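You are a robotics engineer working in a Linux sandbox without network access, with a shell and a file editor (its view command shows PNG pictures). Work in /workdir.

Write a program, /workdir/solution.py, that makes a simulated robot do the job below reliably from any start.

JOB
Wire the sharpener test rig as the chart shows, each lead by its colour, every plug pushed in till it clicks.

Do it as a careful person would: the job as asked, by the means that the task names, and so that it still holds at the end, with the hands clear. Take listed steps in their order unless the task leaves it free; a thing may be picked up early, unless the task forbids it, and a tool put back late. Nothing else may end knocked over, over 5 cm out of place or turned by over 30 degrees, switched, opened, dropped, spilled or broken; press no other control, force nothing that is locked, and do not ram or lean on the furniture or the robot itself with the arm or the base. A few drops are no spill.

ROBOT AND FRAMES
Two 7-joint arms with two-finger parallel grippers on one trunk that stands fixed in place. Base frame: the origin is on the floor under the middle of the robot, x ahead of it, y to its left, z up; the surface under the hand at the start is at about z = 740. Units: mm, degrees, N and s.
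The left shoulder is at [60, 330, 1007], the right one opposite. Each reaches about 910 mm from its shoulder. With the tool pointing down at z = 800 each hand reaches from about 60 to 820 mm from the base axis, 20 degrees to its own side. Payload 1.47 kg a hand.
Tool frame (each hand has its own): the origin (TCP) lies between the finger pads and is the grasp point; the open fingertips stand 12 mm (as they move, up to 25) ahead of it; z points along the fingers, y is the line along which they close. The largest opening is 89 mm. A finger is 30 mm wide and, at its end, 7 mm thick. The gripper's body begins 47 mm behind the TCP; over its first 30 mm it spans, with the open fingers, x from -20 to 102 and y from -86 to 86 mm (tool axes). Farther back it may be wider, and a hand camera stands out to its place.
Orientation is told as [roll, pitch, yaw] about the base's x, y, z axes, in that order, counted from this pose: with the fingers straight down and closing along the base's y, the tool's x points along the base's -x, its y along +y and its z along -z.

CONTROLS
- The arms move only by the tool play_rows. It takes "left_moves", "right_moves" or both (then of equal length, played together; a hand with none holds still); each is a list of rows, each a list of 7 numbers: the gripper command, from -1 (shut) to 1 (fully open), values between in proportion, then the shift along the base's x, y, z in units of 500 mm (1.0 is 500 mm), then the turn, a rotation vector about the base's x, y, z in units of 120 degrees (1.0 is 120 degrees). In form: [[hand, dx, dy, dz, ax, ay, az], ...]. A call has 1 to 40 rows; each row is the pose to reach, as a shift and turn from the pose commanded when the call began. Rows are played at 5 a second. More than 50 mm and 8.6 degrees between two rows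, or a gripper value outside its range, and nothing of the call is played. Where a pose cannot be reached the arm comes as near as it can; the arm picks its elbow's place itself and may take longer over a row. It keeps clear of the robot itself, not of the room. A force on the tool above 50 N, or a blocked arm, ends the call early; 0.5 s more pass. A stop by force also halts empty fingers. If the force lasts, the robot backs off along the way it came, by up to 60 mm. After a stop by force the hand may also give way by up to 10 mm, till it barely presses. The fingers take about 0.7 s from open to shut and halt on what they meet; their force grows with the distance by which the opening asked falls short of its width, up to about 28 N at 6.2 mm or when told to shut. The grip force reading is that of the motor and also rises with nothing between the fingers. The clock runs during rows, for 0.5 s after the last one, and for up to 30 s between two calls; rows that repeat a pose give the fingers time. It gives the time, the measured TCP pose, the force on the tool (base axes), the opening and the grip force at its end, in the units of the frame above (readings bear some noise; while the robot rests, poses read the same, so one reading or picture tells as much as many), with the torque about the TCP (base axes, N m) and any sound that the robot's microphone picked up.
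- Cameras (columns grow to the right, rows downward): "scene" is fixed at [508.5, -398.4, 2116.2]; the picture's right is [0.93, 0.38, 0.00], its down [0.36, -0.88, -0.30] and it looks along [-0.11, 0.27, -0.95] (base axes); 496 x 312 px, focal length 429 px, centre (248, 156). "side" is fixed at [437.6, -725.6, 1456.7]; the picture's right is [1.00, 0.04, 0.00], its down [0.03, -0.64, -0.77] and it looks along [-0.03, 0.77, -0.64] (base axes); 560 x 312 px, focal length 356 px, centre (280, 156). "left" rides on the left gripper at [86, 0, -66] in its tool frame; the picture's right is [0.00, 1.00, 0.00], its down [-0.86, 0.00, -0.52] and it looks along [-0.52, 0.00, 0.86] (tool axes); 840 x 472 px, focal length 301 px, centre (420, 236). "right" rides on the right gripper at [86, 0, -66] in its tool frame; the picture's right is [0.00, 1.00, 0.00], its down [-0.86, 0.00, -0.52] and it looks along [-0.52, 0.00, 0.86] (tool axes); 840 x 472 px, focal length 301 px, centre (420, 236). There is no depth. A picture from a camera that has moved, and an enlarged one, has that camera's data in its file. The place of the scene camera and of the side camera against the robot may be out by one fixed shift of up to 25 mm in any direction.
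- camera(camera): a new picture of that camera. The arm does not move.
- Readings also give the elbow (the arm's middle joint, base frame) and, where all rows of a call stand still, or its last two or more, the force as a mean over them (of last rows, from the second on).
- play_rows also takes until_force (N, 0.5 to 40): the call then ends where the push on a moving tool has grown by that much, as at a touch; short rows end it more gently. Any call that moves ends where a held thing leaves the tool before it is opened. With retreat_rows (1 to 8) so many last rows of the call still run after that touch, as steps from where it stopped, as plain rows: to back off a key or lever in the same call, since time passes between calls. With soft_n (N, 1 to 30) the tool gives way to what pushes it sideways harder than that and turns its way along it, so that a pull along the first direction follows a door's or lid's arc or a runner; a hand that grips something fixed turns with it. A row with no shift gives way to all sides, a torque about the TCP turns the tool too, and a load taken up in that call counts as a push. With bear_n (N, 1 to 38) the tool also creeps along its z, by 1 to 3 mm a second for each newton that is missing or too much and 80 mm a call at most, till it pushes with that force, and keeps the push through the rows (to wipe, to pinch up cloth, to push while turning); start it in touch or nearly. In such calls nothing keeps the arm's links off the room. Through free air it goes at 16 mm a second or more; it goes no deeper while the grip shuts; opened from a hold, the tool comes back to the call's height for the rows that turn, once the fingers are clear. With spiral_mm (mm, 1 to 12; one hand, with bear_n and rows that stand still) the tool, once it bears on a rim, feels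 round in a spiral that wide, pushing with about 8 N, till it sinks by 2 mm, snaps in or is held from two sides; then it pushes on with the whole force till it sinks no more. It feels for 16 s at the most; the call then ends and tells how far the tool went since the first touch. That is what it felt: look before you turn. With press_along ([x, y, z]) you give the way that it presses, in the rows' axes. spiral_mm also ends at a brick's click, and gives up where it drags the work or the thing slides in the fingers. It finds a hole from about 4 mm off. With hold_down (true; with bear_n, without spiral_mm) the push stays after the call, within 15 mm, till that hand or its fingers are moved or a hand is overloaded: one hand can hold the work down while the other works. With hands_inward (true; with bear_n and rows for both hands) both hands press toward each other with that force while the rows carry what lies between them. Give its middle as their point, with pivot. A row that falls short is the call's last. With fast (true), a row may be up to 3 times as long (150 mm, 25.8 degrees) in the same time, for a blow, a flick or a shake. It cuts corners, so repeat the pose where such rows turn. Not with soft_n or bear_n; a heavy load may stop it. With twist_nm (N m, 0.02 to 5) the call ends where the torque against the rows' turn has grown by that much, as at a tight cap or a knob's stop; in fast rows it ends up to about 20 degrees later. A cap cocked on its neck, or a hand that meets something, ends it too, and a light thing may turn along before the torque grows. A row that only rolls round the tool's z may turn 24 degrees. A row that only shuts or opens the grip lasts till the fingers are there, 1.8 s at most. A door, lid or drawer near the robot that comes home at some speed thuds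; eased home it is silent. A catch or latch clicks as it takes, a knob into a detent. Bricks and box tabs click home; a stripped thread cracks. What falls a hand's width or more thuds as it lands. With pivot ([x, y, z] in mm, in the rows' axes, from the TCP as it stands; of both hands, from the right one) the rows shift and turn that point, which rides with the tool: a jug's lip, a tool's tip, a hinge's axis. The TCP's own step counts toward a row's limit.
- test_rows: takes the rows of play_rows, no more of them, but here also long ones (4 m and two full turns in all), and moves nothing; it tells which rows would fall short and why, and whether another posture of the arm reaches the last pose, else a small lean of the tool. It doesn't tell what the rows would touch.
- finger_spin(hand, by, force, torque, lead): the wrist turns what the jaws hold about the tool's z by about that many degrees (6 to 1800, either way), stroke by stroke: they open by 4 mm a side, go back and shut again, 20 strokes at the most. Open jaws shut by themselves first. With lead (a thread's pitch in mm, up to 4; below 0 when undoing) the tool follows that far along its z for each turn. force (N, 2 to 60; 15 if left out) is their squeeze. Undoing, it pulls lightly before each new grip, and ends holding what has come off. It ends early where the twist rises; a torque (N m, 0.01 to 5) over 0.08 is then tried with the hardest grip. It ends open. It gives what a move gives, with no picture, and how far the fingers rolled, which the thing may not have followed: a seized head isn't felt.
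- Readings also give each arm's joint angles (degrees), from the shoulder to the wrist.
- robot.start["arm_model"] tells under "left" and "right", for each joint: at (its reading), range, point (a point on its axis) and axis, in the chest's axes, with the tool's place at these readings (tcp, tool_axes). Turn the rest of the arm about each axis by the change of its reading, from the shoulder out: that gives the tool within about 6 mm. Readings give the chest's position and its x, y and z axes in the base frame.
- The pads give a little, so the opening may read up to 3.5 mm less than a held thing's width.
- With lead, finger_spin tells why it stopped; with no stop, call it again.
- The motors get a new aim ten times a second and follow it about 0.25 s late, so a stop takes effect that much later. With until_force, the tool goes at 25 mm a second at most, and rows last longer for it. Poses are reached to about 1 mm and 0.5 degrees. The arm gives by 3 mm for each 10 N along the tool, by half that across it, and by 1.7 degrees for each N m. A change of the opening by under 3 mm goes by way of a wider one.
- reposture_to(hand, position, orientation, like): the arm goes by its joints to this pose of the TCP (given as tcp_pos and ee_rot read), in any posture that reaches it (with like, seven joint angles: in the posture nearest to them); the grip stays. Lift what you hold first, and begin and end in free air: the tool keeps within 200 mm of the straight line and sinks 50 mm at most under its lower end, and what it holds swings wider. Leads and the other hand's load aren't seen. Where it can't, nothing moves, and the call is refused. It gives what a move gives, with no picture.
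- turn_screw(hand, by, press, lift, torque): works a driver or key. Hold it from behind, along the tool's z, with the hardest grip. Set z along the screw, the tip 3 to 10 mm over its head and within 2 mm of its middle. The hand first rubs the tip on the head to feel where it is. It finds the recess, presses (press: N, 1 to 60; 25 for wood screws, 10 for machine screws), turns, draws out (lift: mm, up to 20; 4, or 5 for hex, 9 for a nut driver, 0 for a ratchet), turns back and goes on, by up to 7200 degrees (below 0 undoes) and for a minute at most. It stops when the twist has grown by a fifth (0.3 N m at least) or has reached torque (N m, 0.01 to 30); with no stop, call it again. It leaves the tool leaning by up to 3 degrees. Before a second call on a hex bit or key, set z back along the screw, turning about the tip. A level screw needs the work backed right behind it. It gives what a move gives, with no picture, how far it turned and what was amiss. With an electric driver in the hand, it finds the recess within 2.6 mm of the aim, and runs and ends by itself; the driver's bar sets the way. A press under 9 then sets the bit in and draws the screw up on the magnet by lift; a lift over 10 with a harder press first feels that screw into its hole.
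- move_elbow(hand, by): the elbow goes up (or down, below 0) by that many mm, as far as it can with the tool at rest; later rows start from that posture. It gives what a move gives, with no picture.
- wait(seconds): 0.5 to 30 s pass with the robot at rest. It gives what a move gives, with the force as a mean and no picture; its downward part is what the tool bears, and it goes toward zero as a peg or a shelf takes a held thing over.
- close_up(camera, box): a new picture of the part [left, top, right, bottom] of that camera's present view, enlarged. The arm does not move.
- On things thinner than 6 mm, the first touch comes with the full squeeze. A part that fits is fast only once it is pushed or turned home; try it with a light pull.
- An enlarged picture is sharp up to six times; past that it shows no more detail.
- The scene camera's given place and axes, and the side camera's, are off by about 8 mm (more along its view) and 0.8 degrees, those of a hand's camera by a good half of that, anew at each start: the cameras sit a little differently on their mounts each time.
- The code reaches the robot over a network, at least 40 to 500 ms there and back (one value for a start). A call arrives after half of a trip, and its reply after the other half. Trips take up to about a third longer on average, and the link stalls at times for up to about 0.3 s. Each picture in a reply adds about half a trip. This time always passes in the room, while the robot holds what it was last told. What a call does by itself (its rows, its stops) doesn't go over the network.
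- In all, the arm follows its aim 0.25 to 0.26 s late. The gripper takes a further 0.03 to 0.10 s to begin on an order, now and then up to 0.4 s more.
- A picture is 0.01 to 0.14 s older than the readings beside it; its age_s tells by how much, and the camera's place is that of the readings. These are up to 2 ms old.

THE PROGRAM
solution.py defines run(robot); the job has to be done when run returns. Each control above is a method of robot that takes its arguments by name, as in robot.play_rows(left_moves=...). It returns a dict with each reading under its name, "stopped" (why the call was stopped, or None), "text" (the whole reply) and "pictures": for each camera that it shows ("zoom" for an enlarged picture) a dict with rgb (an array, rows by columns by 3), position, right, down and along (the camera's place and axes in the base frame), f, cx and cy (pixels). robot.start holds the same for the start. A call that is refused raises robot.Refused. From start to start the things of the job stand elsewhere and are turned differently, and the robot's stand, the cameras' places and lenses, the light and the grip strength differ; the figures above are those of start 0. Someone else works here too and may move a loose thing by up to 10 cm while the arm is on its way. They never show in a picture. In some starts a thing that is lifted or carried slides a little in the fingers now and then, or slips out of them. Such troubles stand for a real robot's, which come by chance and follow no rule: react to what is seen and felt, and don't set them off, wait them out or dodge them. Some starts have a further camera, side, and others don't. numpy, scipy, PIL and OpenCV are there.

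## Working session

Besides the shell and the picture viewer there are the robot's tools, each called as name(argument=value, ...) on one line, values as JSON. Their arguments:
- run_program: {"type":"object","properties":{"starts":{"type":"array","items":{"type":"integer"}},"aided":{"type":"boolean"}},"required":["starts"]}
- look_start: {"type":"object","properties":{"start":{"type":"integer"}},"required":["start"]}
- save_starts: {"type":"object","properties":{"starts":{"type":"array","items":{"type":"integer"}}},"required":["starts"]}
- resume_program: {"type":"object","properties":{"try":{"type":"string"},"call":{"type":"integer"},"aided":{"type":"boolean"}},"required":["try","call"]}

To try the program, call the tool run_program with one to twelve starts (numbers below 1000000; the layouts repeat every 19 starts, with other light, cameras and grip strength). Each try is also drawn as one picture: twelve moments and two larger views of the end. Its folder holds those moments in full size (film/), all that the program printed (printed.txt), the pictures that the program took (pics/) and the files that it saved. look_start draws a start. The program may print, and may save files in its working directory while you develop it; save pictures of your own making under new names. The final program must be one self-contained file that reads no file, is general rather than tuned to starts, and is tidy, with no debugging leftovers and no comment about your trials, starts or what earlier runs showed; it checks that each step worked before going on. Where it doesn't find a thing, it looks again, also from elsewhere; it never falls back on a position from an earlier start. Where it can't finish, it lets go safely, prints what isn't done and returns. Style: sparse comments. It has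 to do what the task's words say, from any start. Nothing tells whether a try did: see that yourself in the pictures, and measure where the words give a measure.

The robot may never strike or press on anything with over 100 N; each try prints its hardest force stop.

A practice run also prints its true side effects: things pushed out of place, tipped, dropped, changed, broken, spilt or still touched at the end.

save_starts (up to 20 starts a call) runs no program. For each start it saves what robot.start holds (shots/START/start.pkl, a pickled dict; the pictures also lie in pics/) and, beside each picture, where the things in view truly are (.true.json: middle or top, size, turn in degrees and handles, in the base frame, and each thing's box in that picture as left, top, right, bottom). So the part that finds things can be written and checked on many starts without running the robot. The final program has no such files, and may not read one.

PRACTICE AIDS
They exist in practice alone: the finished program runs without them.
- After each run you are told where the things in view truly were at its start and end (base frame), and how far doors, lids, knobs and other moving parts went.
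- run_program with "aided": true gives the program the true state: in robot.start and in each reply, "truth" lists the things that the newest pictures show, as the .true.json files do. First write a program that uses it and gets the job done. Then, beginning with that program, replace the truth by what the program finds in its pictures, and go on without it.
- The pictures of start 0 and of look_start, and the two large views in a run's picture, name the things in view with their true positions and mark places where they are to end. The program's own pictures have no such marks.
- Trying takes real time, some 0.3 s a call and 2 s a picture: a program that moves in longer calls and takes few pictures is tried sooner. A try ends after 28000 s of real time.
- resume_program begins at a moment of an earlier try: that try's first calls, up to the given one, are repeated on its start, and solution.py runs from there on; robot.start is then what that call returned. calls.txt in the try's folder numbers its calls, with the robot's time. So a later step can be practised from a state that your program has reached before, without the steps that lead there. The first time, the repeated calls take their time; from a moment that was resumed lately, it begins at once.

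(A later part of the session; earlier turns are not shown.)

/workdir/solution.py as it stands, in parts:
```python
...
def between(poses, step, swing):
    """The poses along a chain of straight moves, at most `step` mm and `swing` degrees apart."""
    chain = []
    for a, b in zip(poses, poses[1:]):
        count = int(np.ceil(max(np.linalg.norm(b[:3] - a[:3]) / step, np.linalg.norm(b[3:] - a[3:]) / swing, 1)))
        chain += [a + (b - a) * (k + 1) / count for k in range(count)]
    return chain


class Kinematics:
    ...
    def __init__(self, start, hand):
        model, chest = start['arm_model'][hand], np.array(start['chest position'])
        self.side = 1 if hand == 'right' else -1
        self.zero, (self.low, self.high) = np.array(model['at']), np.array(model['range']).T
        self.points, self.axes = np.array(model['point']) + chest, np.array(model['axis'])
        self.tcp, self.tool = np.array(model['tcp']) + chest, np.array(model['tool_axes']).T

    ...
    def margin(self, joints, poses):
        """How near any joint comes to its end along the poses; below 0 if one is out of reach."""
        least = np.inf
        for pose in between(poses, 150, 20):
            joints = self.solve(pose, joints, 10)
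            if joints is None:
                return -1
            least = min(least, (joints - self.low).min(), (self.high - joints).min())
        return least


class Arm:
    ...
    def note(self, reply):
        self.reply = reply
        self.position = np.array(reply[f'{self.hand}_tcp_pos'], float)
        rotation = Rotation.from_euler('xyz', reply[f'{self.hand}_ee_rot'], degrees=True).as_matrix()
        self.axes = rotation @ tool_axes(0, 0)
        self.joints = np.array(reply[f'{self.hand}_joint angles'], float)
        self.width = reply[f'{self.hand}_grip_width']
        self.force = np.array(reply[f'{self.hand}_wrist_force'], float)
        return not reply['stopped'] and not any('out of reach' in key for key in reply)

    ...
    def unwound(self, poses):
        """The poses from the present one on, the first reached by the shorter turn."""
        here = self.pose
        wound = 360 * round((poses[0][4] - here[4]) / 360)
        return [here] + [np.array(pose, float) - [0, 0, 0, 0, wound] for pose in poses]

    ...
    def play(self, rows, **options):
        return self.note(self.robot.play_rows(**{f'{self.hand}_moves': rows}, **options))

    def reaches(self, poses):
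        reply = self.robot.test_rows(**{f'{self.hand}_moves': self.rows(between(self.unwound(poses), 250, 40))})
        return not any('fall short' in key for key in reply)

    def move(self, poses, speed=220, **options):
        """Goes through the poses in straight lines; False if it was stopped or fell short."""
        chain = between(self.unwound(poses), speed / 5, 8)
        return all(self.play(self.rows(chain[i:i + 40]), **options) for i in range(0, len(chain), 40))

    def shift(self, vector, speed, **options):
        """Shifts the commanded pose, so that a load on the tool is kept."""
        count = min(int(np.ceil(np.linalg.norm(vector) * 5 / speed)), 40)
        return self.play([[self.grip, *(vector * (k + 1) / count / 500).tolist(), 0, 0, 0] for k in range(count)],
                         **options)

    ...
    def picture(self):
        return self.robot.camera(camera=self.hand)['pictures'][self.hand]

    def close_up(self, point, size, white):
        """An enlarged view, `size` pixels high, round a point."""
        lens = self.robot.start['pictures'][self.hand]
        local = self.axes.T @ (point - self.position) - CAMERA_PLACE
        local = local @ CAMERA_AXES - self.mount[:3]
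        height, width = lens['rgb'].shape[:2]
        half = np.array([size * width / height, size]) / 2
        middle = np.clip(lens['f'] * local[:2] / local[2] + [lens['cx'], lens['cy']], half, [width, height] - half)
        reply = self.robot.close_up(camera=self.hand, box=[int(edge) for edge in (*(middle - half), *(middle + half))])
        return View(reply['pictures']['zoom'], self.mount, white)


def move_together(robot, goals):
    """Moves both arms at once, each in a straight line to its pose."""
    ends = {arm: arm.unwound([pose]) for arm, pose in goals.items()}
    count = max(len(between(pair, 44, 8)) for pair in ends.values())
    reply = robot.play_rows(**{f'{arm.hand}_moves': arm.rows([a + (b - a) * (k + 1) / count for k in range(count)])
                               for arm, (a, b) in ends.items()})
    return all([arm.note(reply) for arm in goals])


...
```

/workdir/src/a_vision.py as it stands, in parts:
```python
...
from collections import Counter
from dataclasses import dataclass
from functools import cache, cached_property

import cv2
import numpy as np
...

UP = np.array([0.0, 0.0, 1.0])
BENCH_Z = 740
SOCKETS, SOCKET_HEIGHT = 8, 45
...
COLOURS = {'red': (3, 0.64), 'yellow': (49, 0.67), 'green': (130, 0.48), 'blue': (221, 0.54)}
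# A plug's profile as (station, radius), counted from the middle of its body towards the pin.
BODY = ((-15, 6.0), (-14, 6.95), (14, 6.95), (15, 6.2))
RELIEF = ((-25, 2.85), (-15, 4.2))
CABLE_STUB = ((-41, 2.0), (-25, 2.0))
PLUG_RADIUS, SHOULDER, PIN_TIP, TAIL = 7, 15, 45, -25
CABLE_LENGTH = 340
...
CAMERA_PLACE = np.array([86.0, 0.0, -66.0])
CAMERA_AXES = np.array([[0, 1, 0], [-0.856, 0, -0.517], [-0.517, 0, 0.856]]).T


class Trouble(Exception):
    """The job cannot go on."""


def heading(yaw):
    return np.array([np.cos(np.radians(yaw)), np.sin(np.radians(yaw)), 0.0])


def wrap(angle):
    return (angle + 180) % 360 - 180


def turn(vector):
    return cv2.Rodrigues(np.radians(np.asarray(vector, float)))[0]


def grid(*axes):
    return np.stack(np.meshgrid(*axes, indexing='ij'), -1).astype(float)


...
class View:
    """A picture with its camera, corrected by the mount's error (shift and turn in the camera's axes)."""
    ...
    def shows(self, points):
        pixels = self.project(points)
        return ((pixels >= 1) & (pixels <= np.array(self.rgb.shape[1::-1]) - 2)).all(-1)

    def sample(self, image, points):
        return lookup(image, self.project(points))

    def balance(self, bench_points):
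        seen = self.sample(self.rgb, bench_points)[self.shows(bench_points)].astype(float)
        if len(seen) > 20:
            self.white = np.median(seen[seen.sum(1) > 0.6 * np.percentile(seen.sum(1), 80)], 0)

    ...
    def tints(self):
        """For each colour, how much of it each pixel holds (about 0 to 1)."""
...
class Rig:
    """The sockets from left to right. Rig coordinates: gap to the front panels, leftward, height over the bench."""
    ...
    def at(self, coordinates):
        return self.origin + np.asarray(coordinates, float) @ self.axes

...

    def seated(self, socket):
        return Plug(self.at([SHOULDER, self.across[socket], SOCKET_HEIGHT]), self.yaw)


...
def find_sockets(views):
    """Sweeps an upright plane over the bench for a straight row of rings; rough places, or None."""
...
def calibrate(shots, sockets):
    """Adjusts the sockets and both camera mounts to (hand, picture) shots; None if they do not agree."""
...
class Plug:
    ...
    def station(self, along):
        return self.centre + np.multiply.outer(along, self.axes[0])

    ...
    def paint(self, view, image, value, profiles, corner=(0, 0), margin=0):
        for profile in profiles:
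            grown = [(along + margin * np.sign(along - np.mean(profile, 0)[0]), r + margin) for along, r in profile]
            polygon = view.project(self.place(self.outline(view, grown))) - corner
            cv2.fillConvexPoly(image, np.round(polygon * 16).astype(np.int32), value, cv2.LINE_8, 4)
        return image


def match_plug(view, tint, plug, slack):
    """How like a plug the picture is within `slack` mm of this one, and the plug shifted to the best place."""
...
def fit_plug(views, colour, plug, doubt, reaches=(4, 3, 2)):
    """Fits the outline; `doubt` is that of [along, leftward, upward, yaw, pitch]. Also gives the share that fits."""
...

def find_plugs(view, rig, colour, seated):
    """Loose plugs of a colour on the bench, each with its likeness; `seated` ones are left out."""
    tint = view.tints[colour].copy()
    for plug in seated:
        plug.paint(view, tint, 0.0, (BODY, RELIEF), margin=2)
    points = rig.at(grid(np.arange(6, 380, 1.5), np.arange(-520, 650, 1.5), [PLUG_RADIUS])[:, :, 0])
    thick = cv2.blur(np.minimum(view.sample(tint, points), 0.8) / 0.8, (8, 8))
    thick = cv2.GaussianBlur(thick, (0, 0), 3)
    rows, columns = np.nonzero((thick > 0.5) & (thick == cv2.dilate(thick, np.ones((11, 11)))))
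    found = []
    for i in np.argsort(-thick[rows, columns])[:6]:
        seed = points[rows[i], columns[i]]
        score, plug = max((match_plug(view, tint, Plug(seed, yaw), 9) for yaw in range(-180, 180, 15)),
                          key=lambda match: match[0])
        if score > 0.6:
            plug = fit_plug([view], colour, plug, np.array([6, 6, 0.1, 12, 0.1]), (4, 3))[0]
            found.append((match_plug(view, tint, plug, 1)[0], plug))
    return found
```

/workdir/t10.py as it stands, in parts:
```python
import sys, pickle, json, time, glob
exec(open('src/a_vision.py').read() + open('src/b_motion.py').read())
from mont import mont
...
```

View /workdir/v/a.png

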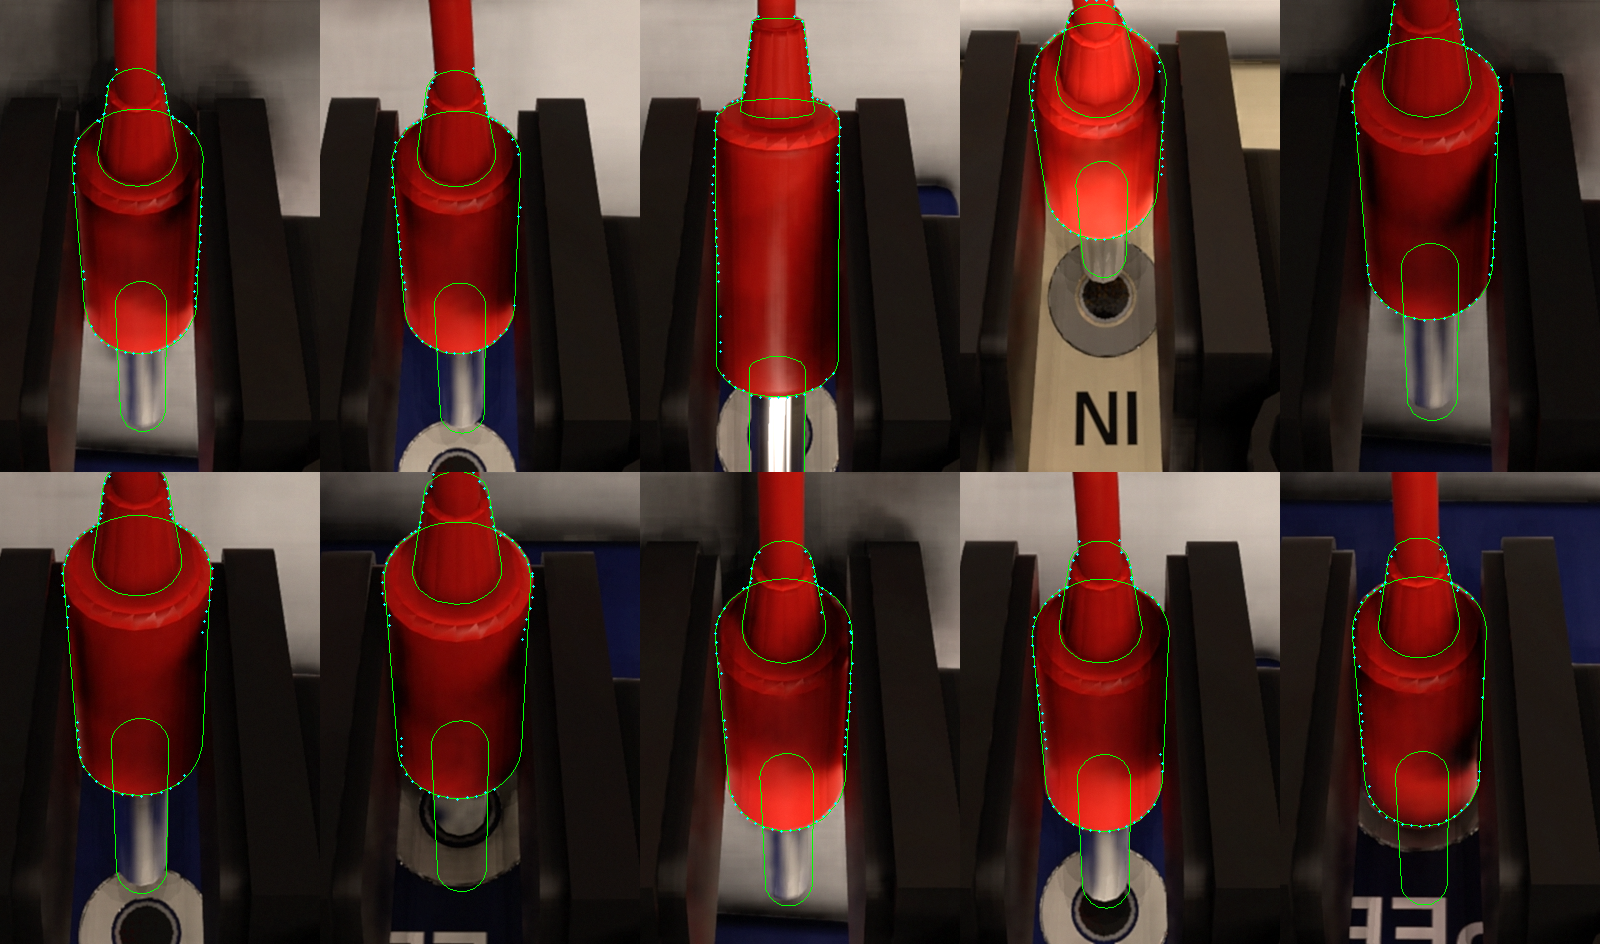

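```bash
cd /workdir && cp -r src src_old && python3 - <<'EOF'
s = open('src/a_vision.py').read()
s = s.replace("""BODY = ((-15, 6.0), (-14, 6.95), (14, 6.95), (15, 6.2))""", """BODY = ((-15.1, 6.0), (-14.1, 7.0), (14.1, 7.0), (15.1, 6.2))""")
s = s.replace("from dataclasses import dataclass\n", "from dataclasses import dataclass\n")
s = s.replace("""    def seated(self, socket):
        return Plug(self.at([SHOULDER, self.across[socket], SOCKET_HEIGHT]), self.yaw)
""", """    def seated(self, socket, out=0):
        return Plug(self.at([SHOULDER + out, self.across[socket], SOCKET_HEIGHT]), self.yaw)
""")
i = s.index('def find_plugs(')
s = s[:i] + '''def spot_plugs(view, rig, colour, seated):
    """What looks like a plug on the bench in one view; the `seated` plugs are left out."""
    tint = view.tints[colour].copy()
    for plug in seated:
        plug.paint(view, tint, 0.0, (BODY, RELIEF), margin=2)
    points = rig.at(grid(np.arange(6, 380, 1.5), np.arange(-520, 650, 1.5), [PLUG_RADIUS])[:, :, 0])
    thick = cv2.blur(np.minimum(view.sample(tint, points), 0.8) / 0.8, (8, 8))
    thick = cv2.GaussianBlur(thick, (0, 0), 3)
    rows, columns = np.nonzero((thick > 0.45) & (thick == cv2.dilate(thick, np.ones((11, 11)))))
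    for i in np.argsort(-thick[rows, columns])[:6]:
        seed = points[rows[i], columns[i]]
        score, plug = max((match_plug(view, tint, Plug(seed, yaw), 9) for yaw in range(-180, 180, 15)), key=first)
        if score > 0.6 and view.shows(plug.station(np.array([-40, 30]))).all():
            yield plug


def likeness(views, colour, plug, slack=1):
    scores = [match_plug(view, view.tints[colour], plug, slack)[0] for view in showing(views, plug)]
    return np.mean(scores) if scores else 0


def showing(views, plug):
    return [view for view in views if view.shows(plug.station(np.array([-35, 20]))).all()]


def find_plugs(views, rig, colour, seated):
    """The loose plugs of a colour, from left to right."""
    found = []
    for view in views:
        for plug in spot_plugs(view, rig, colour, seated):
            if any(score > 0.9 and np.linalg.norm(plug.centre - other.centre) < 10 for score, other in found):
                continue
            ray = (view.eye - plug.centre) / (view.eye - plug.centre)[2]
            lift = max(range(0, 36, 4), key=lambda z: likeness(views, colour, Plug(plug.centre + z * ray, plug.yaw), 2)
                       - 0.002 * z)
            plug = Plug(plug.centre + lift * ray, plug.yaw)
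            seen = showing(views, plug)
            if seen:
                doubt = np.array([6, 6, 2, 12, 3] if len(seen) > 1 else [6, 6, 0.1, 12, 0.1])
                plug = fit_plug(seen, colour, plug, doubt, (4, 3))[0]
                found.append((likeness(seen, colour, plug), plug))
    plugs = []
    for score, plug in sorted(found, key=first, reverse=True):
        if score > 0.75 and all(np.linalg.norm(plug.centre - other.centre) > 12 for other in plugs + seated):
            plugs.append(plug)
    return sorted(plugs[:2 - len(seated)], key=lambda plug: -plug.centre @ rig.left)


def plug_in_socket(views, rig, colour, socket):
    """The plug that sticks in a socket, however deep, or None."""
    matches = [match_plug(view, view.tints[colour], rig.seated(socket, 12), 16) for view in views]
    matches = [(score, plug) for score, plug in matches
               if score > 0.7 and abs(rig.local(plug.centre)[1] - rig.across[socket]) < 4]
    if not matches:
        return None
    plug = rig.seated(socket, rig.local(max(matches, key=first)[1].centre)[0] - SHOULDER)
    return fit_plug(views, colour, plug, np.array([4, 0.3, 0.3, 1, 1]), (3, 3))[0]


def occupied(views, rig, places, colour, raised, behind=None):
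    """Whether a lead lies at each place; a `raised` one may hang over it. The plug `behind` hides what is low."""
    heights = np.arange(2, 50 if raised else 13, 5)
    points = places[..., None, :] + np.multiply.outer(heights, UP)
    evidence = np.full(points.shape[:-1], np.nan)
    for view in views:
        ground = view.eye + (points - view.eye) * (view.eye[2] - rig.bench) / (view.eye[2] - points[..., 2:])
        seen = view.shows(points) & (rig.local(ground)[..., 0] > 0)
        if behind is not None:
            cover = behind.paint(view, np.zeros_like(view.grey), 1.0, (BODY, RELIEF, CABLE_STUB), margin=1.5)
            seen &= (view.sample(cover, points) < 0.1) | (heights > 14)
        evidence = np.fmin(evidence, np.where(seen, view.sample(view.tints[colour], points), np.nan))
    return (evidence > 0.3).any(-1)


def trace_cable(views, rig, colour, plug):
    """Places on the bench and directions along the cable behind a plug, 10 mm apart."""
    point, yaw = plug.station(TAIL), plug.yaw
    point[2] = rig.bench + 4
    for _ in range(16):
        yaws = yaw + np.arange(-24, 25, 3)
        rays = point - np.array([heading(angle) for angle in yaws])[:, None] * np.arange(4, 19, 2.0)[:, None]
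        scores = np.mean([view.sample(view.tints[colour], rays).mean(1) for view in showing(views, plug)], 0)
        if scores.max() < 0.3:
            return
        yaw = yaws[scores.argmax()]
        point = point - 10 * heading(yaw)
        yield point, yaw
'''
s = s.replace("from functools import cache, cached_property\n", "from functools import cache, cached_property\nfrom operator import itemgetter\n")
s = s.replace("UP = np.array([0.0, 0.0, 1.0])\n", "first = itemgetter(0)\n\nUP = np.array([0.0, 0.0, 1.0])\n")
s = s.replace("""CAMERA_AXES = np.array([[0, 1, 0], [-0.856, 0, -0.517], [-0.517, 0, 0.856]]).T
""", """CAMERA_AXES = np.array([[0, 1, 0], [-0.856, 0, -0.517], [-0.517, 0, 0.856]]).T

# The gripper's corners in tool axes at the working opening, and the tallest instrument.
GRIPPER = np.array([(x, side * y, z) for side in (1, -1) for x, y, z in (
    (-15, 19, 25), (15, 19, 25), (-15, 47, -36), (-20, 64, -47), (20, 64, -47), (20, 64, -110), (104, 25, -47),
    (104, 25, -100), (-54, 0, -78), (-48, 27, -78), (-27, 48, -78))], float)
BOX_HEIGHT = 150
FINGER_REACH, OPENING, TILT = 25, 20, 14
CARRY_HEIGHT, TRAVEL_Z = 92, 1000
""")
open('src/a_vision.py', 'w').write(s)
EOF
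cat > src/b_motion.py <<'EOF'


def tool_axes(tilt, yaw):
    return turn([0, 0, yaw]) @ turn([0, -tilt, 0]) @ np.diag([-1.0, 1.0, -1.0])


def fingertips_at(point, tilt, yaw):
    return np.r_[point - FINGER_REACH * tool_axes(tilt, yaw)[:, 2], tilt, yaw]


def shifted(pose, vector):
    return pose + np.r_[vector, 0, 0]


def carried(pose, plug, goal):
    """Where a hand at this pose ends if it takes the plug to the goal."""
    angle = wrap(goal.yaw - plug.yaw)
    return np.r_[goal.centre + turn([0, 0, angle]) @ (pose[:3] - plug.centre), pose[3], pose[4] + angle]


def between(poses, step, swing):
    """The poses along a chain of straight moves, at most `step` mm and `swing` degrees apart."""
    chain = []
    for a, b in zip(poses, poses[1:]):
        count = int(np.ceil(max(np.linalg.norm(b[:3] - a[:3]) / step, np.linalg.norm(b[3:] - a[3:]) / swing, 1)))
        chain += [a + (b - a) * (k + 1) / count for k in range(count)]
    return chain


class Arm:
    def __init__(self, robot, hand):
        self.robot, self.hand = robot, hand
        self.side = 1 if hand == 'right' else -1
        self.shoulder = np.array(robot.start['arm_model'][hand]['point'][0]) + robot.start['chest position']
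        self.mount, self.white, self.opening = np.zeros(6), None, 89
        self.parked = self.clicked = False
        self.note(robot.start)

    def note(self, reply):
        """Takes in a call's readings; False if the call was stopped or fell short."""
        self.position = np.array(reply[f'{self.hand}_tcp_pos'], float)
        rotation = Rotation.from_euler('xyz', reply[f'{self.hand}_ee_rot'], degrees=True).as_matrix()
        self.axes = rotation @ tool_axes(0, 0)
        self.width = reply[f'{self.hand}_grip_width']
        self.force = np.array(reply[f'{self.hand}_wrist_force'], float)
        self.clicked |= 'snap' in str(reply.get('heard'))
        return not reply.get('stopped') and not any('out of reach' in key for key in reply)

    @property
    def pose(self):
        back = self.axes[:, 0]
        return np.r_[self.position, np.degrees([np.arcsin(-back[2]), np.arctan2(-back[1], -back[0])])]

    @property
    def grip(self):
        return 2 * self.opening / 89 - 1

    def stretch(self, pose):
        return np.linalg.norm(pose[:2] - self.shoulder[:2])

    def bearing(self, pose):
        return self.side * np.degrees(np.arctan2(*(pose[1::-1] - self.shoulder[1::-1])))

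    def winding(self, poses):
        """How far the tool is turned outward from the arm's line at each pose; the wrist ends near 0 and 360."""
        angles = np.array([self.bearing(pose) - self.side * pose[4] for pose in poses])
        return angles - 360 * ((angles[0] + 40) // 360)

    def strain(self, poses):
        """How awkward the poses are for this arm; infinite if they are beyond it."""
        stretch, winding = np.array([self.stretch(pose) for pose in poses]), self.winding(poses)
        if stretch.min() < 250 or stretch.max() > 770 or winding.min() < -28 or winding.max() > 315:
            return np.inf
        return max(stretch.max() - 620, 0) + max(340 - stretch.min(), 0) + 3 * max(20 - winding.min(), 0)

    def postures(self, poses):
        """Joint angles with the elbow up and swung out, the likelier first; swung out, the wrist winds further."""
        bearing, winding = self.bearing(poses[0]), self.winding(poses)
        up = [bearing, 10, 0, 120, 0, 60, max(winding[0] - 180, -170)]
        out = [bearing + 90, -45, -75, 120, -45, 85, winding[0] - 140]
        return [out, up] if winding.min() < 22 else [up, out]

    def above(self, pose):
        """A pose at travelling height over this one, drawn in to an easy reach."""
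        place = self.shoulder[:2] + (pose[:2] - self.shoulder[:2]) * min(1, 650 / self.stretch(pose))
        return np.r_[place, max(pose[2], TRAVEL_Z), pose[3:]]

    def unwound(self, poses):
        """The poses from the present one on, the first reached by the shorter turn."""
        here = self.pose
        wound = 360 * round((poses[0][4] - here[4]) / 360)
        return [here] + [np.array(pose, float) - [0, 0, 0, 0, wound] for pose in poses]

    def rows(self, chain):
        rows, last = [], np.zeros(3)
        for pose in chain:
            twist = Rotation.from_matrix(tool_axes(*pose[3:]) @ self.axes.T).as_rotvec(degrees=True)
            if np.linalg.norm(twist - last) > 180:
                twist *= 1 - 360 / np.linalg.norm(twist)
            last = twist
            rows.append([self.grip, *((pose[:3] - self.position) / 500).tolist(), *(twist / 120).tolist()])
        return rows

    def play(self, rows, **options):
        return self.note(self.robot.play_rows(**{f'{self.hand}_moves': rows}, **options))

    def reaches(self, poses):
        reply = self.robot.test_rows(**{f'{self.hand}_moves': self.rows(between(self.unwound(poses), 250, 40))})
        return not any('fall short' in key for key in reply)

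    def move(self, poses, speed=220, **options):
        """Goes through the poses in straight lines; False if it was stopped or fell short."""
        chain = between(self.unwound(poses), speed / 5, 8)
        return all(self.play(self.rows(chain[i:i + 40]), **options) for i in range(0, len(chain), 40))

    def shift(self, vector, speed, **options):
        """Shifts the commanded pose, so that a load on the tool is kept."""
        count = int(np.clip(np.ceil(np.linalg.norm(vector) * 5 / speed), 1, 40))
        return self.play([[self.grip, *(vector * (k + 1) / count / 500).tolist(), 0, 0, 0] for k in range(count)],
                         **options)

    def set_opening(self, opening):
        self.opening = opening
        self.play([[self.grip, 0, 0, 0, 0, 0, 0]])

    def reposture(self, pose, like):
        self.parked = False
        try:
            return self.note(self.robot.reposture_to(
                hand=self.hand, position=pose[:3].tolist(), like=[float(angle) for angle in like],
                orientation=[0.0, float(-pose[3]), float(wrap(pose[4]))]))
        except self.robot.Refused:
            return False

    def rise(self):
        if self.position[2] < TRAVEL_Z - 20:
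            self.move([shifted(self.pose, 50 * UP + 8 * self.axes[:, 0]), self.above(self.pose)])

    def travel(self, pose):
        self.rise()
        return any(self.reposture(pose, like) for like in self.postures([pose]))

    def park(self):
        self.parked = self.parked or self.travel(np.array([300, -560 * self.side, 1120, 0, -90.0 * self.side]))

    def picture(self):
        return self.robot.camera(camera=self.hand)['pictures'][self.hand]

    def view(self, bench_points):
        view = View(self.picture(), self.mount, self.white)
        view.balance(bench_points)
        self.white = view.white
        return view

    def close_up(self, point, size):
        """An enlarged view, `size` pixels high, round a point."""
        lens = self.robot.start['pictures'][self.hand]
        local = (self.axes.T @ (point - self.position) - CAMERA_PLACE) @ CAMERA_AXES - self.mount[:3]
        height, width = lens['rgb'].shape[:2]
        half = np.array([size * width / height, size]) / 2
        middle = np.clip(lens['f'] * local[:2] / local[2] + [lens['cx'], lens['cy']], half, [width, height] - half)
        reply = self.robot.close_up(camera=self.hand, box=[int(edge) for edge in (*(middle - half), *(middle + half))])
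        return View(reply['pictures']['zoom'], self.mount, self.white)


def move_together(robot, goals):
    """Moves both arms at once, each in a straight line to its pose."""
    ends = {arm: arm.unwound([pose]) for arm, pose in goals.items()}
    count = max(len(between(pair, 44, 8)) for pair in ends.values())
    reply = robot.play_rows(**{f'{arm.hand}_moves': arm.rows([a + (b - a) * (k + 1) / count for k in range(count)])
                               for arm, (a, b) in ends.items()})
    for arm in goals:
        arm.note(reply)
EOF
cat > src/c_job.py <<'EOF'


def body_grip(plug):
    """The grip for plugging in: the fingers end behind the plug's shoulder and lean the wrist off the panels."""
    return fingertips_at(plug.station(-4.5) - 2.4 * UP, TILT, plug.yaw)


@dataclass
class Move:
    """A way to take a plug to its socket or, with a `spot`, to lay it down where it is easier to take."""
    cost: float
    arm: Arm
    socket: int
    plug: Plug
    grip: np.ndarray
    spot: Plug = None


class Job:
    def __init__(self, robot):
        self.robot = robot
        self.arms = [Arm(robot, 'left'), Arm(robot, 'right')]
        self.arm = self.arms[1]
        self.rig = self.chart = None
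        self.views, self.in_socket, self.home, self.failures = [], {}, set(), []

    def run(self):
        self.survey()
        self.read_chart()
        for _ in range(45):
            moves = self.look_for_moves()
            if len(self.home) == SOCKETS:
                return
            move = next((move for move in moves if self.approach(move)), None)
            if move is None:
                raise Trouble('no plug that is still loose can be seen and reached')
            if not self.perform(move):
                self.failures.append(move.grip[:3])
        raise Trouble('too many attempts failed')

    # Getting to know the rig

    def survey(self):
        for x, y, z, tilt in ((360, 200, 1020, 28), (420, 240, 1060, 24), (330, 170, 1090, 18)):
            waiting = self.arms
            for _ in range(2):
                waiting = [arm for arm in waiting if not arm.travel(np.array([x, -y * arm.side, z, tilt, 0.0]))]
            shots = [(arm.hand, arm.picture()) for arm in self.arms]
            sockets = find_sockets([View(picture) for _, picture in shots])
            if sockets is None:
                continue
            self.rig = Rig(sockets)
            for stand in ((110, 140, 20, 30), (130, 130, 36, 10), (140, 320, 32, 0)):
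                self.face_rig(*stand)
                shots += [(arm.hand, arm.picture()) for arm in self.arms]
            result = calibrate(shots, sockets)
            if result is not None:
                self.rig, mounts = result
                for arm, (_, picture) in zip(self.arms, shots):
                    view = View(picture, mounts[arm.hand])
                    view.balance(self.bench_points)
                    arm.mount, arm.white = mounts[arm.hand], view.white
                return
        raise Trouble('the sockets were not found')

    @property
    def bench_points(self):
        return self.rig.at(grid(np.arange(30, 290, 10), np.arange(-320, 400, 10), [0])[:, :, 0])

    def face_rig(self, gap, height, tilt, splay, aside=0):
        middle = np.clip(self.rig.origin[1] - 15, -35, 65) + aside - self.rig.origin[1]
        move_together(self.robot, {arm: np.r_[self.rig.at([gap, middle - 165 * arm.side, height]), tilt,
                                              self.rig.yaw - splay * arm.side] for arm in self.arms})

    def read_chart(self):
        for stand in ((140, 360, 30, 5, 50), (170, 380, 36, 5, -50), (120, 400, 20, 10, 0), None):
            for arm in self.arms:
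                self.chart = read_chart(arm.close_up(self.rig.at([-270, 0, 130]), 200), self.rig)
                if self.chart is not None:
                    return
            if stand is not None:
                self.face_rig(*stand)
        raise Trouble('the chart could not be read')

    # Looking

    def take_turn(self, arm):
        for other in self.arms:
            if other is not arm:
                other.park()
        self.arm = arm

    def look(self, arm, back):
        self.take_turn(arm)
        for y in sorted((30 * arm.side, -230 * arm.side), key=lambda y: abs(y - arm.position[1])):
            arm.travel(np.r_[self.rig.at([124 + back, y - self.rig.origin[1], 320]), -8, self.rig.yaw])
            self.views.append(arm.view(self.bench_points))
        for socket, colour in enumerate(self.chart):
            views = showing(self.views, self.rig.seated(socket))
            if views:
                self.in_socket[socket] = plug = plug_in_socket(views, self.rig, colour, socket)
                if plug is None or self.rig.local(plug.centre)[0] > SHOULDER + 3:
                    self.home.discard(socket)
        self.in_socket = {socket: plug for socket, plug in self.in_socket.items() if plug is not None}

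    def look_for_moves(self):
        """The moves that are open, best first; looks from more places while there is no good one."""
        self.views, moves = [], []
        order = sorted(self.arms, key=lambda arm: arm is not self.arm)
        for count, (arm, back) in enumerate([(order[0], 0), (order[1], 0), (order[1], 80), (order[0], 80)], 1):
            self.look(arm, back)
            if len(self.home) == SOCKETS:
                if all(showing(self.views, plug) for plug in self.in_socket.values()):
                    break
                continue
            moves = sorted(self.moves(lay=count > 1), key=lambda move: move.cost)
            if moves and (count > 1 or moves[0].cost < 400):
                break
        return moves

    # Choosing

    def clearance(self, pose):
        """The room between the gripper and the instruments."""
        gap, _, height = self.rig.local(pose[:3] + GRIPPER @ tool_axes(*pose[3:]).T).T
        return gap[height < BOX_HEIGHT + 10].min(initial=np.inf)

    def crowded(self, views, places, colour, plug=None):
        """Where the other leads lie at or hang over these places on the bench."""
        wired = {self.chart[socket] for socket in self.in_socket}
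        return np.any([occupied(views, self.rig, places, other, other in wired, plug)
                       for other in COLOURS if other != colour], 0)

    def patch(self, point, yaw, along, across):
        axes = np.array([heading(yaw), heading(yaw + 90)])
        return np.r_[point[:2], self.rig.bench] + grid(along, across) @ axes

    def hindrance(self, views, grip, colour, plug):
        """The share of the fingers' footprint that is taken; infinite if the gripper has no room there."""
        for other in self.in_socket.values():
            ahead, aside, _ = ((other.station(np.array([10, TAIL])) - grip[:3]) @ turn([0, 0, grip[4]])).T
            if ((-125 < ahead) & (ahead < 28) & (abs(aside) < 38)).any():
                return np.inf
        if self.clearance(grip) < 5:
            return np.inf
        across = np.arange(-18, 19, 2)
        places = self.patch(grip[:3] + FINGER_REACH * tool_axes(*grip[3:])[:, 2], grip[4], np.arange(-16, 17, 2), across)
        own = occupied(views, self.rig, places, colour, False, plug) & (abs(across) > 9)
        return (own | self.crowded(views, places, colour, plug)).mean()

    def moves(self, lay):
        for socket, plug in self.in_socket.items():
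            if socket not in self.home:
                yield from self.by_either_arm(0, socket, plug, body_grip(plug))
        for colour in COLOURS:
            sockets = [socket for socket in range(SOCKETS) if self.chart[socket] == colour]
            empty = [socket for socket in sockets if socket not in self.in_socket]
            seated = [self.in_socket[socket] for socket in sockets if socket in self.in_socket]
            plugs = find_plugs(self.views, self.rig, colour, seated) if empty else []
            for i, plug in enumerate(plugs):
                socket = empty[i] if len(plugs) == len(empty) else min(
                    empty, key=lambda socket: np.linalg.norm(self.rig.sockets[socket] - plug.centre))
                cost = 0 if seated else 150 + self.upset(socket, plugs[1 - i]) if len(plugs) == 2 else 400
                grip = body_grip(plug)
                yield from self.by_either_arm(cost + penalty(self.hindrance(self.views, grip, colour, plug)),
                                              socket, plug, grip)
                if lay:
                    yield from self.laying_moves(socket, plug)

    def upset(self, socket, partner):
        """What it costs to plug in here first, given where the lead's other plug lies."""
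        outward = 1 if socket == self.chart.index(self.chart[socket]) else -1
        apart = outward * (self.rig.across[socket] - self.rig.local(partner.centre)[1])
        return 2 * max(80 - apart, 0) + 0.4 * max(apart - 220, 0)

    def by_either_arm(self, cost, socket, plug, grip, spot=None):
        end = carried(grip, plug, spot or self.rig.seated(socket))
        cost += 300 * sum(np.linalg.norm(grip[:3] - place) < 10 for place in self.failures)
        for arm in self.arms:
            total = cost + arm.strain([grip, end]) + 30 * (arm is not self.arm)
            if total < np.inf:
                yield Move(total, arm, socket, plug, grip, spot)

    def laying_moves(self, socket, plug):
        colour = self.chart[socket]
        holds = [(0, plug.station(0), plug.yaw), (20, plug.station(33), plug.yaw)]
        holds += [(10 + 15 * i, point, yaw)
                  for i, (point, yaw) in enumerate(trace_cable(self.views, self.rig, colour, plug))]
        spot = self.free_spot(socket, plug)
        for cost, point, yaw in holds:
            for flip in (0, 180):
                grip = fingertips_at(np.r_[point[:2], self.rig.bench + 1], 0, yaw + flip)
                if self.clearance(carried(grip, plug, spot)) > 5:
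                    yield from self.by_either_arm(600 + cost + penalty(self.hindrance(self.views, grip, colour, plug)),
                                                  socket, plug, grip, spot)

    def free_spot(self, socket, plug):
        """A clear place for a plug to lie, near to its socket and within the cable's reach."""
        colour, cell = self.chart[socket], 3
        coordinates = grid(np.arange(40, 310, cell), np.arange(self.rig.across[-1] - 40, self.rig.across[0] + 120, cell),
                           [0])[:, :, 0]
        places = self.rig.at(coordinates)
        taken = self.crowded(self.views, places, colour).astype(np.float32)
        cost = 4000 * cv2.blur(taken, (50 // cell, 70 // cell)) + 1500 * cv2.blur(taken, (80 // cell, 110 // cell))
        cost += 0.5 * np.linalg.norm(places - self.rig.sockets[socket], axis=-1)
        cost += 0.2 * np.linalg.norm(places - plug.centre, axis=-1)
        for other, seated in self.in_socket.items():
            if self.chart[other] == colour:
                apart = np.linalg.norm(places + TAIL * self.rig.inward - seated.station(TAIL), axis=-1)
                cost += 20 * np.maximum(apart - 0.7 * CABLE_LENGTH, 0)
                cost += 5 * np.maximum(70 - abs(coordinates[..., 1] - self.rig.across[other]), 0)
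        gap, across = coordinates[..., 0], coordinates[..., 1]
        cost[(gap < 120) | (gap > 240) | (across < self.rig.across[-1])] = np.inf
        return Plug(places[np.unravel_index(cost.argmin(), cost.shape)] + PLUG_RADIUS * UP, self.rig.yaw)

    # Acting

    def route(self, start, end, gap):
        """From one low pose to another, over the other leads and at least `gap` from the instruments."""
        def high(pose, least):
            now, across, _ = self.rig.local(pose[:3])
            return np.r_[self.rig.at([max(now, least), across, CARRY_HEIGHT]), pose[3:]]

        poses = [high(start, 85), high(end, gap), high(end, 0)]
        poses = poses[:1] + between(poses, 400, 32)
        return [shifted(pose, min(self.clearance(pose) - 12, 0) * self.rig.inward) for pose in poses] + [end]

    def destination(self, move):
        return carried(move.grip, move.plug, move.spot or self.rig.seated(move.socket, 43))

    def approach(self, move):
        """Brings the hand high over the plug, in a posture from which the whole move can be played."""
        arm, end = move.arm, carried(move.grip, move.plug, move.spot or self.rig.seated(move.socket, -7))
        path = [shifted(move.grip, 80 * UP), move.grip, *self.route(move.grip, self.destination(move), 120), end]
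        self.take_turn(arm)
        arm.rise()
        return any(arm.reposture(arm.above(move.grip), like) and arm.reaches(path)
                   for like in arm.postures([move.grip, end]))

    def perform(self, move):
        arm, colour = move.arm, self.chart[move.socket]
        if not self.take_hold(move):
            return self.let_go(arm)
        if move.socket in self.in_socket:
            return self.let_go(arm, self.push_home(arm, move.socket, carried(move.grip, move.plug,
                                                                             self.rig.seated(move.socket))))
        if not self.carry(move):
            return self.set_down(move, None)
        if move.spot is not None:
            return self.set_down(move, move.spot)
        seat = self.enter(arm, colour, move.socket)
        if seat is None:
            return self.set_down(move, None)
        return self.let_go(arm, self.push_home(arm, move.socket, seat))

    def take_hold(self, move):
        """Checks from close by that the plug still lies there, then grips it."""
        arm, colour = move.arm, self.chart[move.socket]
        arm.opening = OPENING
        if not arm.move([shifted(move.grip, 80 * UP)]):
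            return False
        view = arm.view(self.bench_points)
        if showing([view], move.plug):
            score, plug = match_plug(view, view.tints[colour], move.plug, 8)
            if score < 0.7 and move.spot is None:
                return False
            if score > 0.7:
                plug = fit_plug([view], colour, plug, np.array([3, 3, 0.2, 5, 0.2]))[0]
                move.grip, move.plug = carried(move.grip, move.plug, plug), plug
        lowest = self.rig.bench + 1 + FINGER_REACH * np.cos(np.radians(move.grip[3])) + 15 * np.sin(np.radians(move.grip[3]))
        if move.grip[2] < lowest + 1.5:
            move.grip[2] = lowest
        if not arm.move([shifted(move.grip, 20 * UP)], 120):
            return False
        arm.move([move.grip], 20, until_force=5)
        if arm.position[2] > move.grip[2] + 4:
            return False
        arm.set_opening(0)
        return 0.8 < arm.width < 16 if move.spot is not None else 12 < arm.width < 15.5

    def carry(self, move):
        arm, colour = move.arm, self.chart[move.socket]
        under = self.patch(move.plug.centre, move.plug.yaw, np.arange(SHOULDER, PIN_TIP + 8, 2), np.arange(-6, 7, 2))
        back = 40 if self.crowded(self.views, under, colour).any() else 4
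        start = shifted(move.grip, 6 * UP - back * heading(move.plug.yaw))
        start = shifted(start, min(self.clearance(start) - 5, 0) * self.rig.inward)
        anchored = any(self.chart[socket] == colour for socket in self.in_socket)
        end = shifted(self.destination(move), 15 * UP * (move.spot is not None))
        width = arm.width
        arrived = arm.move([start, *self.route(start, end, 85 if anchored else 120)], 130)
        return arrived and arm.width > width - 3.5

    def set_down(self, move, spot):
        """Lays the plug on the bench; without a spot, on a clear one, and the move counts as failed."""
        arm = move.arm
        move.spot = spot or self.free_spot(move.socket, self.rig.seated(move.socket))
        end = self.destination(move)
        if arm.width > 0.8 and (spot is not None or arm.move(self.route(arm.pose, shifted(end, 30 * UP), 85), 130)):
            arm.move([shifted(end, 1.5 * UP)], 25, until_force=4)
        return self.let_go(arm, spot is not None)

    def let_go(self, arm, worked=False):
        if arm.opening == 0:
            arm.set_opening(OPENING)
        arm.rise()
        return worked

    def held_plug(self, arm, colour):
        """The plug as it sits in the fingers, or None."""
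        yaw = arm.pose[4]
        offset = arm.axes @ tool_axes(TILT, 0).T @ -body_grip(Plug(np.zeros(3), 0))[:3]
        view = arm.close_up(arm.position + offset + 3 * heading(yaw), 140)
        level = arm.pose[3] - TILT
        for pitches in ([0], range(-35, 36, 7)):
            score, plug = max((match_plug(view, view.tints[colour], Plug(arm.position + offset, yaw, level + pitch), 7)
                               for pitch in pitches), key=first)
            plug, share = fit_plug([view], colour, plug, np.array([3, 0.3, 0.3, 0.3, 15]), (3, 2, 1.2))
            if score > 0.8 and share > 0.4:
                return plug
        return None

    def enter(self, arm, colour, socket):
        """Feels the pin into the socket; gives the pose at which the plug will be home, or None."""
        inward = self.rig.inward
        for aside, higher in ((0, 0), (0, 0), (0, -2), (0, 2), (2, 0), (-2, 0)):
            plug = self.held_plug(arm, colour)
            if plug is None:
                return None
            level = arm.pose[3] - plug.pitch
            tilt = np.clip(level, TILT - 1, TILT + 10)
            tip = tool_axes(tilt, self.rig.yaw) @ arm.axes.T @ (plug.station(PIN_TIP) - arm.position)
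            if abs(level - tilt) > 8 or tip @ inward < 52:
                return None
            mouth = np.r_[self.rig.sockets[socket] + aside * self.rig.left + higher * UP - tip, tilt, self.rig.yaw]
            arm.move([shifted(mouth, -6 * inward), shifted(mouth, 11 * inward)], 12, until_force=6)
            if (arm.position - mouth[:3]) @ inward > 6:
                return shifted(mouth, (PIN_TIP - SHOULDER) * inward)
            if not arm.move([shifted(mouth, -13 * inward)], 40):
                return None
        return None

    def push_home(self, arm, socket, seat):
        inward = self.rig.inward
        arm.clicked = False
        arm.shift(((seat[:3] - arm.position) @ inward + 7) * inward, 20, until_force=24)
        if not arm.clicked:
            arm.shift(12 * inward, 12, until_force=np.clip(32 + arm.force @ inward, 5, 32))
        arm.shift(min(arm.force @ inward, 0) / 2 * inward, 25)
        if arm.clicked:
            self.home.add(socket)
            self.in_socket[socket] = self.rig.seated(socket)
        return arm.clicked

    def finish(self):
        for arm in self.arms:
            self.let_go(arm)


def penalty(hindrance):
    return 0 if hindrance < 0.01 else 900 + 2000 * hindrance


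def run(robot):
    job = Job(robot)
    try:
        job.run()
    except (Trouble, robot.Refused) as trouble:
        missing = [f'{socket + 1}' for socket in range(SOCKETS) if socket not in job.home]
        print(f'Not done, {trouble}. Sockets without a plug clicked home, counted from the left: {", ".join(missing)}')
    job.finish()
EOF
cat > devrec.py <<'EOF'


import pickle as _pickle, time as _time, traceback as _tb
np.set_printoptions(precision=1, suppress=True, linewidth=200)
_run = run
_NOW = [0.0, 0]
def _fmt(x):
    if isinstance(x, Move): return f'Move({x.cost:.0f} {x.arm.hand} s{x.socket} {_fmt(x.plug)} grip {x.grip} spot {_fmt(x.spot)})'
    if isinstance(x, Plug): return f'<{x.centre} y{x.yaw:.0f} p{x.pitch:.1f}>'
    if isinstance(x, Arm): return x.hand
    if isinstance(x, (list, tuple)): return '[' + ', '.join(map(_fmt, x)) + ']'
    if isinstance(x, (View, Rig)): return '.'
    if isinstance(x, float): return f'{x:.2f}'
    return str(x)
def _trace(name):
    f = getattr(Job, name)
    def g(self, *a, **k):
        r = f(self, *a, **k)
        arm = self.arm
        if name == 'look_for_moves':
            print(f'--- {_NOW[0]:.0f}s #{_NOW[1]} home {sorted(self.home)} out', {s: round(float(self.rig.local(p.centre)[0] - 15), 1) for s, p in sorted(self.in_socket.items())}, len(self.views), 'views')
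            for m in r[:4]: print('      ', _fmt(m))
        else:
            print(f'{_NOW[0]:.0f}s #{_NOW[1]} {name}', _fmt(a) if name in ('approach',) else '', '->', _fmt(r), '| at', arm.pose, 'w', arm.width, 'F', arm.force)
        return r
    setattr(Job, name, g)
for _n in ('survey', 'read_chart', 'look_for_moves', 'approach', 'take_hold', 'carry', 'held_plug', 'enter', 'push_home', 'set_down'): _trace(_n)
_find = find_plugs
def find_plugs(views, rig, colour, seated):
    r = _find(views, rig, colour, seated); print('     found', colour, _fmt(r), [round(float(likeness(views, colour, p)), 2) for p in r]); return r
class _Rec:
    def __init__(s, robot):
        s._r = robot; s.start = robot.start; s.Refused = robot.Refused; s.log = []; s.t0 = _time.time()
    def __getattr__(s, name):
        def call(**kw):
            _NOW[1] += 1
            try:
                r = getattr(s._r, name)(**kw)
            except s.Refused as e:
                s.log.append((name, kw, ('refused', str(e)), _time.time() - s.t0)); print('REFUSED', name, kw if name != 'play_rows' else '', str(e)[:200]); raise
            s.log.append((name, kw, r, _time.time() - s.t0))
            _NOW[0] = r.get('time_s', _NOW[0])
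            odd = {k: str(v)[:230] for k, v in r.items() if v and (k in ('stopped', 'heard') or 'short' in k or 'reach' in k)}
            if odd: print(f'        #{_NOW[1]}', name, odd)
            return r
        return call
def run(robot):
    rec = _Rec(robot)
    try:
        _run(rec)
    except Exception:
        print(_tb.format_exc())
    finally:
        print('real', round(_time.time() - rec.t0))
        _pickle.dump((robot.start, rec.log), open('log.pkl', 'wb'))
EOF
cat > build.sh <<'EOF'
#!/bin/sh
cd /workdir
if [ "$1" = final ]; then cat src/a_vision.py src/b_motion.py src/c_job.py > solution.py; else cat src/a_vision.py src/b_motion.py src/c_job.py devrec.py > solution.py; fi
python3 -m py_compile solution.py
EOF
chmod +x build.sh && ./build.sh && df -h /workdir | tail -1
cat > t15.py <<'EOF'
import pickle, time, types
exec(open('solution.py').read())
for n in (1, 16, 18):
    start, log = pickle.load(open(f'runs/008_start{n}/log.pkl','rb'))
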